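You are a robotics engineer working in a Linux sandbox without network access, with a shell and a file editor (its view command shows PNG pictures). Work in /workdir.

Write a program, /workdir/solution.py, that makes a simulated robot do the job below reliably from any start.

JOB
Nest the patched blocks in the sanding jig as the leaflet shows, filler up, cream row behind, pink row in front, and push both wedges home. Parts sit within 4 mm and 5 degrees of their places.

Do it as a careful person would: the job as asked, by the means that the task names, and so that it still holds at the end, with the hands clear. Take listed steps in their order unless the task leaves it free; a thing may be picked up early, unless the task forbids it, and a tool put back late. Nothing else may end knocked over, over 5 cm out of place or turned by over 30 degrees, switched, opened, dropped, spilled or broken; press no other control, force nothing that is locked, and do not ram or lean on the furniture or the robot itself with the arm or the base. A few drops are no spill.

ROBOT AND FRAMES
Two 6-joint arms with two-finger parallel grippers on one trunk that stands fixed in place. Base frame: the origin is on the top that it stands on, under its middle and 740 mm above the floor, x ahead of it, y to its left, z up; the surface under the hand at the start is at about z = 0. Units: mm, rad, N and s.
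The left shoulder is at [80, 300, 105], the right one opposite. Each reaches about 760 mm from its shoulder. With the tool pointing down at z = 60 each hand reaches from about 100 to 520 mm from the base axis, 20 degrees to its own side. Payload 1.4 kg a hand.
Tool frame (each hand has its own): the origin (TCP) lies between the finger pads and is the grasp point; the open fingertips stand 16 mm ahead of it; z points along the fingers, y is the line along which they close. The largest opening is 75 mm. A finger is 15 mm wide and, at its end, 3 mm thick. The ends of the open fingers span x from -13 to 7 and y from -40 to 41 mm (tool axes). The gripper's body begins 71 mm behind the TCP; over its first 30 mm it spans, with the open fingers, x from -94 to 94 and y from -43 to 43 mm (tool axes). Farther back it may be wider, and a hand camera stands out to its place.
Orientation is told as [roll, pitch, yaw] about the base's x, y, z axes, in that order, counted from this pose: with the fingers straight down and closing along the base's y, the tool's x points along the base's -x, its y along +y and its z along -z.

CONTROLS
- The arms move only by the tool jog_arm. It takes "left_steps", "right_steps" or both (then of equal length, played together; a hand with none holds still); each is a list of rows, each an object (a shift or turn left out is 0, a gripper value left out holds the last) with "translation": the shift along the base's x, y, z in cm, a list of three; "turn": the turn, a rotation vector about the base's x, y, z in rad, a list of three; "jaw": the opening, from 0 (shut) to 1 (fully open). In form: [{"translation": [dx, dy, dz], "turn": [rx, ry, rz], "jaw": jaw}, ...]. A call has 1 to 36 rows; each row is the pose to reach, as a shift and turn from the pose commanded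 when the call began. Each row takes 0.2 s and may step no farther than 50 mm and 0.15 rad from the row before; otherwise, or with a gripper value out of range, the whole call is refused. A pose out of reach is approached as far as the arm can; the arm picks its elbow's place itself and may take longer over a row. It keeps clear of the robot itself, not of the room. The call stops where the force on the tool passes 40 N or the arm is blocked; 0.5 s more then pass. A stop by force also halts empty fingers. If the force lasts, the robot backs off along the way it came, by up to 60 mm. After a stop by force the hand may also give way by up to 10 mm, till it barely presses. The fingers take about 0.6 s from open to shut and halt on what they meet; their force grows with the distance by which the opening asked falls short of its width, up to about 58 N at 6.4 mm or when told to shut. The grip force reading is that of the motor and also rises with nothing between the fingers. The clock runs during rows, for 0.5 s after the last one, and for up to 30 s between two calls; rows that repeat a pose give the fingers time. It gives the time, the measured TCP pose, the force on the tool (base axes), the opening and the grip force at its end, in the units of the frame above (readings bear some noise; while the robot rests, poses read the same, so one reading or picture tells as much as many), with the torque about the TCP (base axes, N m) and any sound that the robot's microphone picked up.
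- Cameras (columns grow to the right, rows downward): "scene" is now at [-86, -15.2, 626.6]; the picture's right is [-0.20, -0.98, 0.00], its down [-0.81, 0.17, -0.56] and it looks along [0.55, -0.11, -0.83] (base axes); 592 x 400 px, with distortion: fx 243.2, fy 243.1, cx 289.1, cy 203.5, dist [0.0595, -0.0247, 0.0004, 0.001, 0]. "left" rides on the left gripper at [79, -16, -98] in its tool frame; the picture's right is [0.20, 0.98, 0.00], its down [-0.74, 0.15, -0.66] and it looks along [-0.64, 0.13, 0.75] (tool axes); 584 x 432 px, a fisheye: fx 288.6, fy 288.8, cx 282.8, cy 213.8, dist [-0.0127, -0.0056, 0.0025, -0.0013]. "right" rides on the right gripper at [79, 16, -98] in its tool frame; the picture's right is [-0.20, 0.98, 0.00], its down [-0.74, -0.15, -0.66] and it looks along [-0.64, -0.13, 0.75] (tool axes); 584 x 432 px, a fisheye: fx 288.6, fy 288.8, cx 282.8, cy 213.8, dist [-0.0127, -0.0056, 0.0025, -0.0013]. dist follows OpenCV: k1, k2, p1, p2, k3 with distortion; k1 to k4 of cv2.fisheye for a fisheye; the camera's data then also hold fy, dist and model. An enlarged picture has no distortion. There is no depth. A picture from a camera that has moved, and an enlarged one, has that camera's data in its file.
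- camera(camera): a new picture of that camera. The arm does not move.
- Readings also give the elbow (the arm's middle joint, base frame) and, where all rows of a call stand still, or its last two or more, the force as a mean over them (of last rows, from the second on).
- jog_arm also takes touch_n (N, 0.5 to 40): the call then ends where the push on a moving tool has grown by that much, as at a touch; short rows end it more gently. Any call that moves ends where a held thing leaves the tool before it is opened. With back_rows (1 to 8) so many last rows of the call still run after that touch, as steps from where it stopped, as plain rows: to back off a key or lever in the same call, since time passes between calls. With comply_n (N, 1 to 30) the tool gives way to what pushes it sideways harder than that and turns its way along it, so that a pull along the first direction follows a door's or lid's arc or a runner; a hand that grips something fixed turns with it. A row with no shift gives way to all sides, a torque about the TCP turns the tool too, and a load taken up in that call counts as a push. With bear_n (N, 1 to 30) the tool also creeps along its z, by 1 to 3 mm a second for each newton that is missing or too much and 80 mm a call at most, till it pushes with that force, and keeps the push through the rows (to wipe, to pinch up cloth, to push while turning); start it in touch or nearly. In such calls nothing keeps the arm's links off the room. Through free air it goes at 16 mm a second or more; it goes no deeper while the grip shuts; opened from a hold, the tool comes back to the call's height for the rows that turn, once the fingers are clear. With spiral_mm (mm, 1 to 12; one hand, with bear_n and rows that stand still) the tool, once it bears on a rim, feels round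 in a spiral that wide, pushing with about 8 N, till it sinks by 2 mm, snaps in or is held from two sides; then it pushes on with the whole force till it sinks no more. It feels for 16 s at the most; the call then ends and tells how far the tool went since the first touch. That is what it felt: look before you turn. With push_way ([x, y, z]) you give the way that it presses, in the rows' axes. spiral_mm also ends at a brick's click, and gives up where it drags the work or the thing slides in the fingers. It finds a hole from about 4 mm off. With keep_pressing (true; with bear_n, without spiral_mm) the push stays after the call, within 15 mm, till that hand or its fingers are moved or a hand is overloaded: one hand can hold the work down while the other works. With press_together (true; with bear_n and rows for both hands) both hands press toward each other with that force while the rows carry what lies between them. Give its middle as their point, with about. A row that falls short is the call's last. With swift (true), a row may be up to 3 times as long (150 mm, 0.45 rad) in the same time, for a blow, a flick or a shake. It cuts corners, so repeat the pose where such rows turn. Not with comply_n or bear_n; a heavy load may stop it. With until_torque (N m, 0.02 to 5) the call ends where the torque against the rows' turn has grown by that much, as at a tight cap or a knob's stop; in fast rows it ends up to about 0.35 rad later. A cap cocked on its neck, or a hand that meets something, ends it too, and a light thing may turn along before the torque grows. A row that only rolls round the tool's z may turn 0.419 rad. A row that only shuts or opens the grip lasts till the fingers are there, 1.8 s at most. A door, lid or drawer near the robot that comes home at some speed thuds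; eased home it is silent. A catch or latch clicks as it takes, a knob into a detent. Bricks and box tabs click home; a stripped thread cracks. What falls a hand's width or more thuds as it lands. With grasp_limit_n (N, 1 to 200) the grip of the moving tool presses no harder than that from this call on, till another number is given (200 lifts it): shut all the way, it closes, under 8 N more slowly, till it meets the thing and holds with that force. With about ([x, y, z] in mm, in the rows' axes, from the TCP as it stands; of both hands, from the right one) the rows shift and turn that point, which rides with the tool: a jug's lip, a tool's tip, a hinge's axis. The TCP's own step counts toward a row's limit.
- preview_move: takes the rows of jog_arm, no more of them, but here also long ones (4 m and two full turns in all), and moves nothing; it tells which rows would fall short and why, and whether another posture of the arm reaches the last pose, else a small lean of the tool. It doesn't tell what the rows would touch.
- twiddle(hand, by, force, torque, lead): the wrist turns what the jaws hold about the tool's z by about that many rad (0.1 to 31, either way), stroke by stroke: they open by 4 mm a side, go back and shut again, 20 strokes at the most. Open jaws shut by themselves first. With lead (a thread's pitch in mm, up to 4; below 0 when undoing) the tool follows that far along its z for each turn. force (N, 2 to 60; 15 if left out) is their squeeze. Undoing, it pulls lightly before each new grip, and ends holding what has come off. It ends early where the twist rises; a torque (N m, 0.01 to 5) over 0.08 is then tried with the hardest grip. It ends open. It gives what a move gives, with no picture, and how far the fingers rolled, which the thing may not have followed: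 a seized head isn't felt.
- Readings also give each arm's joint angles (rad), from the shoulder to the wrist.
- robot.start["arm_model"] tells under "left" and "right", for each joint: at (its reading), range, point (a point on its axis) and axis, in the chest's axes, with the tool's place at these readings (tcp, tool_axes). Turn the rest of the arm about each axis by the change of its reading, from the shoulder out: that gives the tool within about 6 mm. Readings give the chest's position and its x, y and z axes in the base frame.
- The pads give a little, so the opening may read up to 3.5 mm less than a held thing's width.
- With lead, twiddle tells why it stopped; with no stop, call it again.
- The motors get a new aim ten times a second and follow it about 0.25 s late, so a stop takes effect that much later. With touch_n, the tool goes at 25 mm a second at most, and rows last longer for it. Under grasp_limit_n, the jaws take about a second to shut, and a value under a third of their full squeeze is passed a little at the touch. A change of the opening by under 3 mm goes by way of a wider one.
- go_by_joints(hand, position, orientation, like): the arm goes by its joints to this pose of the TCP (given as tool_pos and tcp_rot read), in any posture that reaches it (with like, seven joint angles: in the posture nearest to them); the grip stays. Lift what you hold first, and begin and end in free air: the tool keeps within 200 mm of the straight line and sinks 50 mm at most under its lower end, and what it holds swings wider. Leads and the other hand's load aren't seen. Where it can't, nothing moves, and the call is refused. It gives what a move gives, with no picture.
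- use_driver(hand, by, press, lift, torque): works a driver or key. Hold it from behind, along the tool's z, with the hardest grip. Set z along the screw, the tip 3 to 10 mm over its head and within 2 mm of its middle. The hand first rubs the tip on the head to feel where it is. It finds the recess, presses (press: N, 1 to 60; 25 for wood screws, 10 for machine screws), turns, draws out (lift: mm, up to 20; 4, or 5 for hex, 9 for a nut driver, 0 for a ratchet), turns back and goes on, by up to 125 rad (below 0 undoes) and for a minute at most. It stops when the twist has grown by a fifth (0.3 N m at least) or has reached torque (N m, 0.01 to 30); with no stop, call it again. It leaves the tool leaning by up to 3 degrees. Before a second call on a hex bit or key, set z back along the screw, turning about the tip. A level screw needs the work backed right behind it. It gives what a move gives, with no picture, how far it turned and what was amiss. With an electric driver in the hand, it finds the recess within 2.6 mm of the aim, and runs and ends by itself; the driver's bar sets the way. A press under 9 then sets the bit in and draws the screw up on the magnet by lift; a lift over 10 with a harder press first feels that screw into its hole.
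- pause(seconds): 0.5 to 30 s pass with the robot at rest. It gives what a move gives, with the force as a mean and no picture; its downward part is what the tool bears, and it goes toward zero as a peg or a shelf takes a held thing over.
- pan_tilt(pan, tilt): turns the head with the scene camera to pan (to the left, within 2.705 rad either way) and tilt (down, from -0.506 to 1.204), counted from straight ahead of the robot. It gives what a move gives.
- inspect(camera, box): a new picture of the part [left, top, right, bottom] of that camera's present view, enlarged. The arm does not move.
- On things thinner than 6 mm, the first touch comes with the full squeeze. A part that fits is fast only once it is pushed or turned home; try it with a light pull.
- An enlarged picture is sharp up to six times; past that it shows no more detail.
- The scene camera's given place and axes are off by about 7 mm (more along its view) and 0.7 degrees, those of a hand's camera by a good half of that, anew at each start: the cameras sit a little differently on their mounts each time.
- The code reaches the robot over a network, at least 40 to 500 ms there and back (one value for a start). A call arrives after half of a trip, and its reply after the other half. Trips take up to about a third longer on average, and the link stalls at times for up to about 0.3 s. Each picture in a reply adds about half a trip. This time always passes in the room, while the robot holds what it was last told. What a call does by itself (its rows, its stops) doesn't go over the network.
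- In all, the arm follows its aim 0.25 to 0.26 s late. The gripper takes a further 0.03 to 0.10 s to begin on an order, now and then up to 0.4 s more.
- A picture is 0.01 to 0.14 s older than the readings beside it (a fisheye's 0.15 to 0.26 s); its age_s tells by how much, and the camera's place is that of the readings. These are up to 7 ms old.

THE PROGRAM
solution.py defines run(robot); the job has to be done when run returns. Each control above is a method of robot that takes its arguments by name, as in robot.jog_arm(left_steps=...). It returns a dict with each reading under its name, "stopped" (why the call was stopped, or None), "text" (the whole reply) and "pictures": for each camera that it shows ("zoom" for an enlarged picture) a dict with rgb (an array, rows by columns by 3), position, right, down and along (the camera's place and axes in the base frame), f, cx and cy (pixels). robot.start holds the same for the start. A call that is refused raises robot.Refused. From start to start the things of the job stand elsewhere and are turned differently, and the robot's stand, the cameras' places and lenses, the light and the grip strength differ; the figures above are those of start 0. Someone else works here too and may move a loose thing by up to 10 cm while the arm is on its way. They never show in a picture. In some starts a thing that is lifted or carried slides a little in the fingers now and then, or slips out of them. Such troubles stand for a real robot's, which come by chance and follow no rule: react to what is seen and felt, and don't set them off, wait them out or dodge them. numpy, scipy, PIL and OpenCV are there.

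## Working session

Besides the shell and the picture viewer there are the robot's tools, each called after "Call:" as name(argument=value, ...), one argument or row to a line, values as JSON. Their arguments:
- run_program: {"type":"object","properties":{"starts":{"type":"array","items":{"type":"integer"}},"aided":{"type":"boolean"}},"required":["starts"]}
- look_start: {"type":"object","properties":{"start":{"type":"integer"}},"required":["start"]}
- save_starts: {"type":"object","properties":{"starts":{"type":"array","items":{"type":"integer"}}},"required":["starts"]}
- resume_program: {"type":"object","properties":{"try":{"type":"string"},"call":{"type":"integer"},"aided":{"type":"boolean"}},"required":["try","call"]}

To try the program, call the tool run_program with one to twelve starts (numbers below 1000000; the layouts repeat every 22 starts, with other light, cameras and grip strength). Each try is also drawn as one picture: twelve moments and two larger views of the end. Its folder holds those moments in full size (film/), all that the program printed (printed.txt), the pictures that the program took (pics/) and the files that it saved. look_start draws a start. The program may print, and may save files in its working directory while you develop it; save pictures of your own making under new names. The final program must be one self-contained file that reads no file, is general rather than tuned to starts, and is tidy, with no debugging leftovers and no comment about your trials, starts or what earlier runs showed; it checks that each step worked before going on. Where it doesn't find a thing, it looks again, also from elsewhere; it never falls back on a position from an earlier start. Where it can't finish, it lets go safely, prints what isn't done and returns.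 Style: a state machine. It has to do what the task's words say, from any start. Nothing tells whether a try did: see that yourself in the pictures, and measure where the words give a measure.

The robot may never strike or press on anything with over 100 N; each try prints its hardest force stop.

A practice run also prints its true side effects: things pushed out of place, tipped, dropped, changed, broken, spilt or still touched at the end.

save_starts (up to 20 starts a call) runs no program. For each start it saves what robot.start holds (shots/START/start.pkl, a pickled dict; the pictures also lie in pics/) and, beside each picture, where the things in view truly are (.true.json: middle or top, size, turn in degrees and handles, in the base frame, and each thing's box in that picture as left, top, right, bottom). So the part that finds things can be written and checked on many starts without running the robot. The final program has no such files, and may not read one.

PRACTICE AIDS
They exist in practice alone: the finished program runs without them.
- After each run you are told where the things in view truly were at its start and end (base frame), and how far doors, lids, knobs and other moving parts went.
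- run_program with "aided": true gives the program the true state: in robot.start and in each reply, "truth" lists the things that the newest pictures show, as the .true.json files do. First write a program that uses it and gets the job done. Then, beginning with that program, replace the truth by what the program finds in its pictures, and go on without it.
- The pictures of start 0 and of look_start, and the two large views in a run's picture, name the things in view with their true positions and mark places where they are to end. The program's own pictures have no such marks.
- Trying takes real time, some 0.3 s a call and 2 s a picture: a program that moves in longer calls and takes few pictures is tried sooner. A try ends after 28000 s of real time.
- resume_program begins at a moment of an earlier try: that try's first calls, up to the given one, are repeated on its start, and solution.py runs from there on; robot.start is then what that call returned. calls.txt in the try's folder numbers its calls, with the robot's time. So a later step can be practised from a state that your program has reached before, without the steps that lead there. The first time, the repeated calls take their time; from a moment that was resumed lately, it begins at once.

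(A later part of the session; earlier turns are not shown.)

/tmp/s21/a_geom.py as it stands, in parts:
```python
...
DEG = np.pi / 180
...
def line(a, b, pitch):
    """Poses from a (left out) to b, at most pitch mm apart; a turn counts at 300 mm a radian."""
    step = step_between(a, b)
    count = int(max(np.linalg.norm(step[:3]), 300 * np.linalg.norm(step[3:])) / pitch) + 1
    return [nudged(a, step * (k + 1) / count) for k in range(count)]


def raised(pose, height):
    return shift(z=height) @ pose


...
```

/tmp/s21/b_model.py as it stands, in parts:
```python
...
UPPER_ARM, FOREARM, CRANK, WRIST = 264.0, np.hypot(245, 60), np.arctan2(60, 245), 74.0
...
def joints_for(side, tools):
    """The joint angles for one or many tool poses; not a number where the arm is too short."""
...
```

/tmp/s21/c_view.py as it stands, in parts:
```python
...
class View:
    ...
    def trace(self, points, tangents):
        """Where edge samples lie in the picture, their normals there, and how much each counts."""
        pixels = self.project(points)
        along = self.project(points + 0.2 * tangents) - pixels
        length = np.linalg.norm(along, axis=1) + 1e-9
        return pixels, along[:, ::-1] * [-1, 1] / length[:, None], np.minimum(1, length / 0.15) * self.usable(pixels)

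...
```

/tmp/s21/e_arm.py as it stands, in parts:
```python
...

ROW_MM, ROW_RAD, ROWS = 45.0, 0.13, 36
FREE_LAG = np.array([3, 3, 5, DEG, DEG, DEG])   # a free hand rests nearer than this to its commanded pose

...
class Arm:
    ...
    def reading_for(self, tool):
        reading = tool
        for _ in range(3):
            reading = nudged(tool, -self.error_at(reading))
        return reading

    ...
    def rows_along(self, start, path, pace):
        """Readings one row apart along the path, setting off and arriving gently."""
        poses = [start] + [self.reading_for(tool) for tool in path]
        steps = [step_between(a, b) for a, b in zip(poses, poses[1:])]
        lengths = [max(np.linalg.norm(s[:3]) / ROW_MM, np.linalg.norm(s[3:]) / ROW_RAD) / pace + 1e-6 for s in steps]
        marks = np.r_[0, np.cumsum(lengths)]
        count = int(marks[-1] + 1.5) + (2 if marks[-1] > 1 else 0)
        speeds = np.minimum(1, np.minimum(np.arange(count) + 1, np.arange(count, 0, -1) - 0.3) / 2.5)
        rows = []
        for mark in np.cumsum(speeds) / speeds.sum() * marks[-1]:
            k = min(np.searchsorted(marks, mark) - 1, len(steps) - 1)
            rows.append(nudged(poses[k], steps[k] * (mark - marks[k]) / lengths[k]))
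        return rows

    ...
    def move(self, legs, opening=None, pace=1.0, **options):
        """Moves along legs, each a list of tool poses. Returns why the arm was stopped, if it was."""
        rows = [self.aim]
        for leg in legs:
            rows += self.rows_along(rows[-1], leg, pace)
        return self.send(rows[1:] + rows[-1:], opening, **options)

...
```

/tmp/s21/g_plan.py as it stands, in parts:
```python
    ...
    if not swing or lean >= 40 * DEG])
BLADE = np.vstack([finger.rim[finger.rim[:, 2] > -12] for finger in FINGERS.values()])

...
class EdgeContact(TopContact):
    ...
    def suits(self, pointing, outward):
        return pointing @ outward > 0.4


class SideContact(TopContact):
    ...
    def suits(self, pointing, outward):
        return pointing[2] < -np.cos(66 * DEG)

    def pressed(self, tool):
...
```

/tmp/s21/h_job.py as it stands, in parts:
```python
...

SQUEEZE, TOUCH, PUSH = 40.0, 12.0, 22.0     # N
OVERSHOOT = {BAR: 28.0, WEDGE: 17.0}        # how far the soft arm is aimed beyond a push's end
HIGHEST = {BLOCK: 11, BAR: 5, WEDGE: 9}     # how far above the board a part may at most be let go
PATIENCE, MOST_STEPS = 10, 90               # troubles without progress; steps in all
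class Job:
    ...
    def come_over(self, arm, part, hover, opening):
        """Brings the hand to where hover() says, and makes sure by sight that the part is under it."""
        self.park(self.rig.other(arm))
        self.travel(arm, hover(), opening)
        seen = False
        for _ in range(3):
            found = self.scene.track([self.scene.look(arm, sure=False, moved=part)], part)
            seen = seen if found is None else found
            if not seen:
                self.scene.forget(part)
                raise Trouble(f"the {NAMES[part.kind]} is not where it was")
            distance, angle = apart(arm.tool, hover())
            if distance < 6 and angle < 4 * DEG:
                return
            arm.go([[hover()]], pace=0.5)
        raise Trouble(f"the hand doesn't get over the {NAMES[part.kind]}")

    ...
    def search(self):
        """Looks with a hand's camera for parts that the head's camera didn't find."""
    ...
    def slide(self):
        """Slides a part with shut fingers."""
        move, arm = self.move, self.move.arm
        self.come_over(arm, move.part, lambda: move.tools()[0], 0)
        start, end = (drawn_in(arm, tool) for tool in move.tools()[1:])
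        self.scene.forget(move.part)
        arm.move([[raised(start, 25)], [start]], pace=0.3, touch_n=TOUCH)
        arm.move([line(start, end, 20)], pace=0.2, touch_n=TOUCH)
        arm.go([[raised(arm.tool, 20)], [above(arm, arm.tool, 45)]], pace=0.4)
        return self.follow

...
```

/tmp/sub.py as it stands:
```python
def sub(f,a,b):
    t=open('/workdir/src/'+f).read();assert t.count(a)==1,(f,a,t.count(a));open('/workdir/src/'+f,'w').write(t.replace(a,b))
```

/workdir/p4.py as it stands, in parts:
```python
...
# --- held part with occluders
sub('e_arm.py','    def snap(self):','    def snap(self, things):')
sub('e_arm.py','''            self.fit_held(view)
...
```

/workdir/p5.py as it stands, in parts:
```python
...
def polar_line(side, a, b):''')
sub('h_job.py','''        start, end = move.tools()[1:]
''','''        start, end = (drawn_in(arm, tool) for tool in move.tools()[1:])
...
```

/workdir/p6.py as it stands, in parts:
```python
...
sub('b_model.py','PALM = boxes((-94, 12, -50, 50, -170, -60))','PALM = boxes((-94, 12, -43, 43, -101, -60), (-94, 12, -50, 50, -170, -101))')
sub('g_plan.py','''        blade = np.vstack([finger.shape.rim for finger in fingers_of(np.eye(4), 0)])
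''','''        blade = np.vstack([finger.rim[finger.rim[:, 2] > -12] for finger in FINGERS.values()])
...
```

```bash
cd /workdir && python3 - <<'E'
import re,glob
for f in sorted(glob.glob('runs/019*/trace.txt')+glob.glob('runs/02*/trace.txt')):
    L=open(f).read().splitlines();out=[]
    for i,l in enumerate(L):
        m=re.match(r'\[(\d+)\] PLAN None (Top|Edge|Side|top|side|slide|True|False)\S* \w+ (\w+) \[.*?\] \[\s*\S+\s+(\S+)',l)
        if m:
            s=[x for x in L[i:i+60] if 'send' in x and 'touch_n' in x][:2]
            st=[re.search(r'stopped in row (\d+)',x) for x in s]
            if m[2]!='Side' or any(st): out.append(f"{m[2]}{m[3][0]}@{m[4][:3]}"+''.join(f"!{k}:{x[1]}" for k,x in enumerate(st) if x))
    if out: print(f[5:16],' '.join(out))
E
cat ends/log.txt
```

```text
019_start15 slidep@606 slidep@607 slidec@623 slidec@706 slidew@699 slidew@698 slidew@698 slidew@697 slidew@697 slidew@696 slidew@694 slidew@694 slidew@692 slidew@691 slidew@690 slidew@689 slidew@689 slidew@690 slidew@690 slidew@652 slidep@697 slidep@673 slidep@612 slidep@630 slidew@566 slidep@607
019_start16 slidep@645 slidec@657 slidec@659 slidec@678 slidew@681 slidew@701 slidew@620 slidec@729 slidec@704 slidec@628 slidep@752 slidep@723 slidep@655
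019_start19 slidep@655 slidew@703 slidew@617 slidec@702 slidec@699 slidec@699 slidec@699 slidec@699 slidec@697 slidec@697 slidec@696 slidec@697 slidec@697 slidec@696 slidec@696 slidec@696 slidec@696 slidec@696 slidec@697 slidec@697 slidec@697 slidec@697 slidec@696 slidec@697 slidec@697 slidec@696 slidec@696 slidec@696 slidec@696 slidec@697 slidec@696 slidec@696 slidec@696 slidec@696 slidec@696
019_start22 slidep@104 slidew@569
019_start23 slidec@102
019_start32 slidew@510
019_start37 slidep@608 slidep@610 slidec@627 slidec@708 slidew@703 slidew@702 slidew@701 slidew@699 slidew@698 slidew@697 slidew@696 slidew@694 slidew@693 slidew@693 slidew@653 slidep@701 slidep@709 slidep@659
019_start38 slidep@644 slidec@658 slidew@683 slidew@675 slidew@701 slidew@619 slidec@728 slidec@690 slidep@752 slidep@725 slidep@725 slidep@659 slidew@549 slidep@603
019_start41 slidep@685 slidep@685 slidep@687 slidep@677 slidep@675 slidep@688
019_start9/ slidec@503
020_start15 Edgew@709 Edgew@678 Edgep@729
020_start16 Edgew@693 Topw@626 Edgec@717 Edgep@759!1:4 Edgep@759!1:3 Topp@754!1:6 Edgep@741
020_start19 Edgew@685 Edgec@726
020_start41 Edgec@741
021_start59 Edgew@716 Edgew@713 Edgew@685 Edgep@736 Edgew@537
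021_start60 Edgew@708 Topw@638 Edgec@728 Edgep@772!1:4 Edgep@772!1:4 Topp@768!1:5 Topp@772!1:5 Topp@772!1:4
021_start63 Edgew@689 Edgec@733
```

```bash
cd /workdir && python3 - <<'E'
from sub import sub
sub('e_arm.py','ROW_MM, ROW_RAD, ROWS = 45.0, 0.13, 36\n','ROW_MM, ROW_RAD, ROW_BEND, ROWS = 45.0, 0.13, 0.3, 36     # a row\'s most shift, turn and bend of the elbow\n')
sub('e_arm.py','''        lengths = [max(np.linalg.norm(s[:3]) / ROW_MM, np.linalg.norm(s[3:]) / ROW_RAD) / pace + 1e-6 for s in steps]
''','''        bends = np.abs(np.diff(np.nan_to_num(joints_for(self.side, poses)[:, 2], nan=CRANK)))
        lengths = [max(np.linalg.norm(step[:3]) / ROW_MM, np.linalg.norm(step[3:]) / ROW_RAD, bend / ROW_BEND) / pace
                   + 1e-6 for step, bend in zip(steps, bends)]
''')
sub('g_plan.py','''        return pointing @ outward > 0.4
''','''        return pointing @ outward > 0.4 and pointing[2] < STEEP
''')
sub('g_plan.py','''        return pointing[2] < -np.cos(66 * DEG)
''','''        return pointing[2] < STEEP
''')
sub('g_plan.py','''BLADE = np''','''STEEP = -np.cos(66 * DEG)   # fingers that point down less than this don't get behind anything
BLADE = np''')
sub('h_job.py','''SQUEEZE, TOUCH, PUSH = 40.0, 12.0, 22.0     # N
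''','''SQUEEZE, TOUCH, PUSH = 40.0, 12.0, 22.0     # N
DRAW = 30.0                                 # N; the friction of a nearly straight elbow reads as a large force
''')
sub('h_job.py','''        arm.move([[raised(start, 25)], [start]], pace=0.3, touch_n=TOUCH)
        arm.move([line(start, end, 20)], pace=0.2, touch_n=TOUCH)
''','''        arm.move([[raised(start, 30)], [start]], pace=0.3, touch_n=TOUCH)
        arm.move([line(start, end, 3)], pace=0.2, touch_n=DRAW)
''')
sub('h_job.py','''        for _ in range(3):
            found = self.scene.track''','''        for slack in (1, 1.5, 3):
            found = self.scene.track''')
sub('h_job.py','''if distance < 6 and angle < 4 * DEG:''','''if distance < 6 * slack and angle < 4 * DEG * slack:''')
E
sleep 420; cat ends/log.txt
```

```text
trouble: the front bar doesn't go in
021_start35 346 12
trouble: the front bar doesn't go in
021_start34 364 21
trouble: the middle bar doesn't go in
021_start30 361 18
trouble: the left arm was stopped: stopped in row 8 (left hand): the held thing left the tool; the commanded pose is now the measured one
trouble: the left arm was stopped: stopped in row 9 (left hand): the held thing left the tool; the commanded pose is now the measured one
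trouble: the right arm has no free way
021_start21 360 7
021_start20 51 2
021_start26 45 2
021_start33 46 2
trouble: the cream block is not where it was
021_start25 328 5
trouble: the right arm doesn't reach
021_start54 62 2
```

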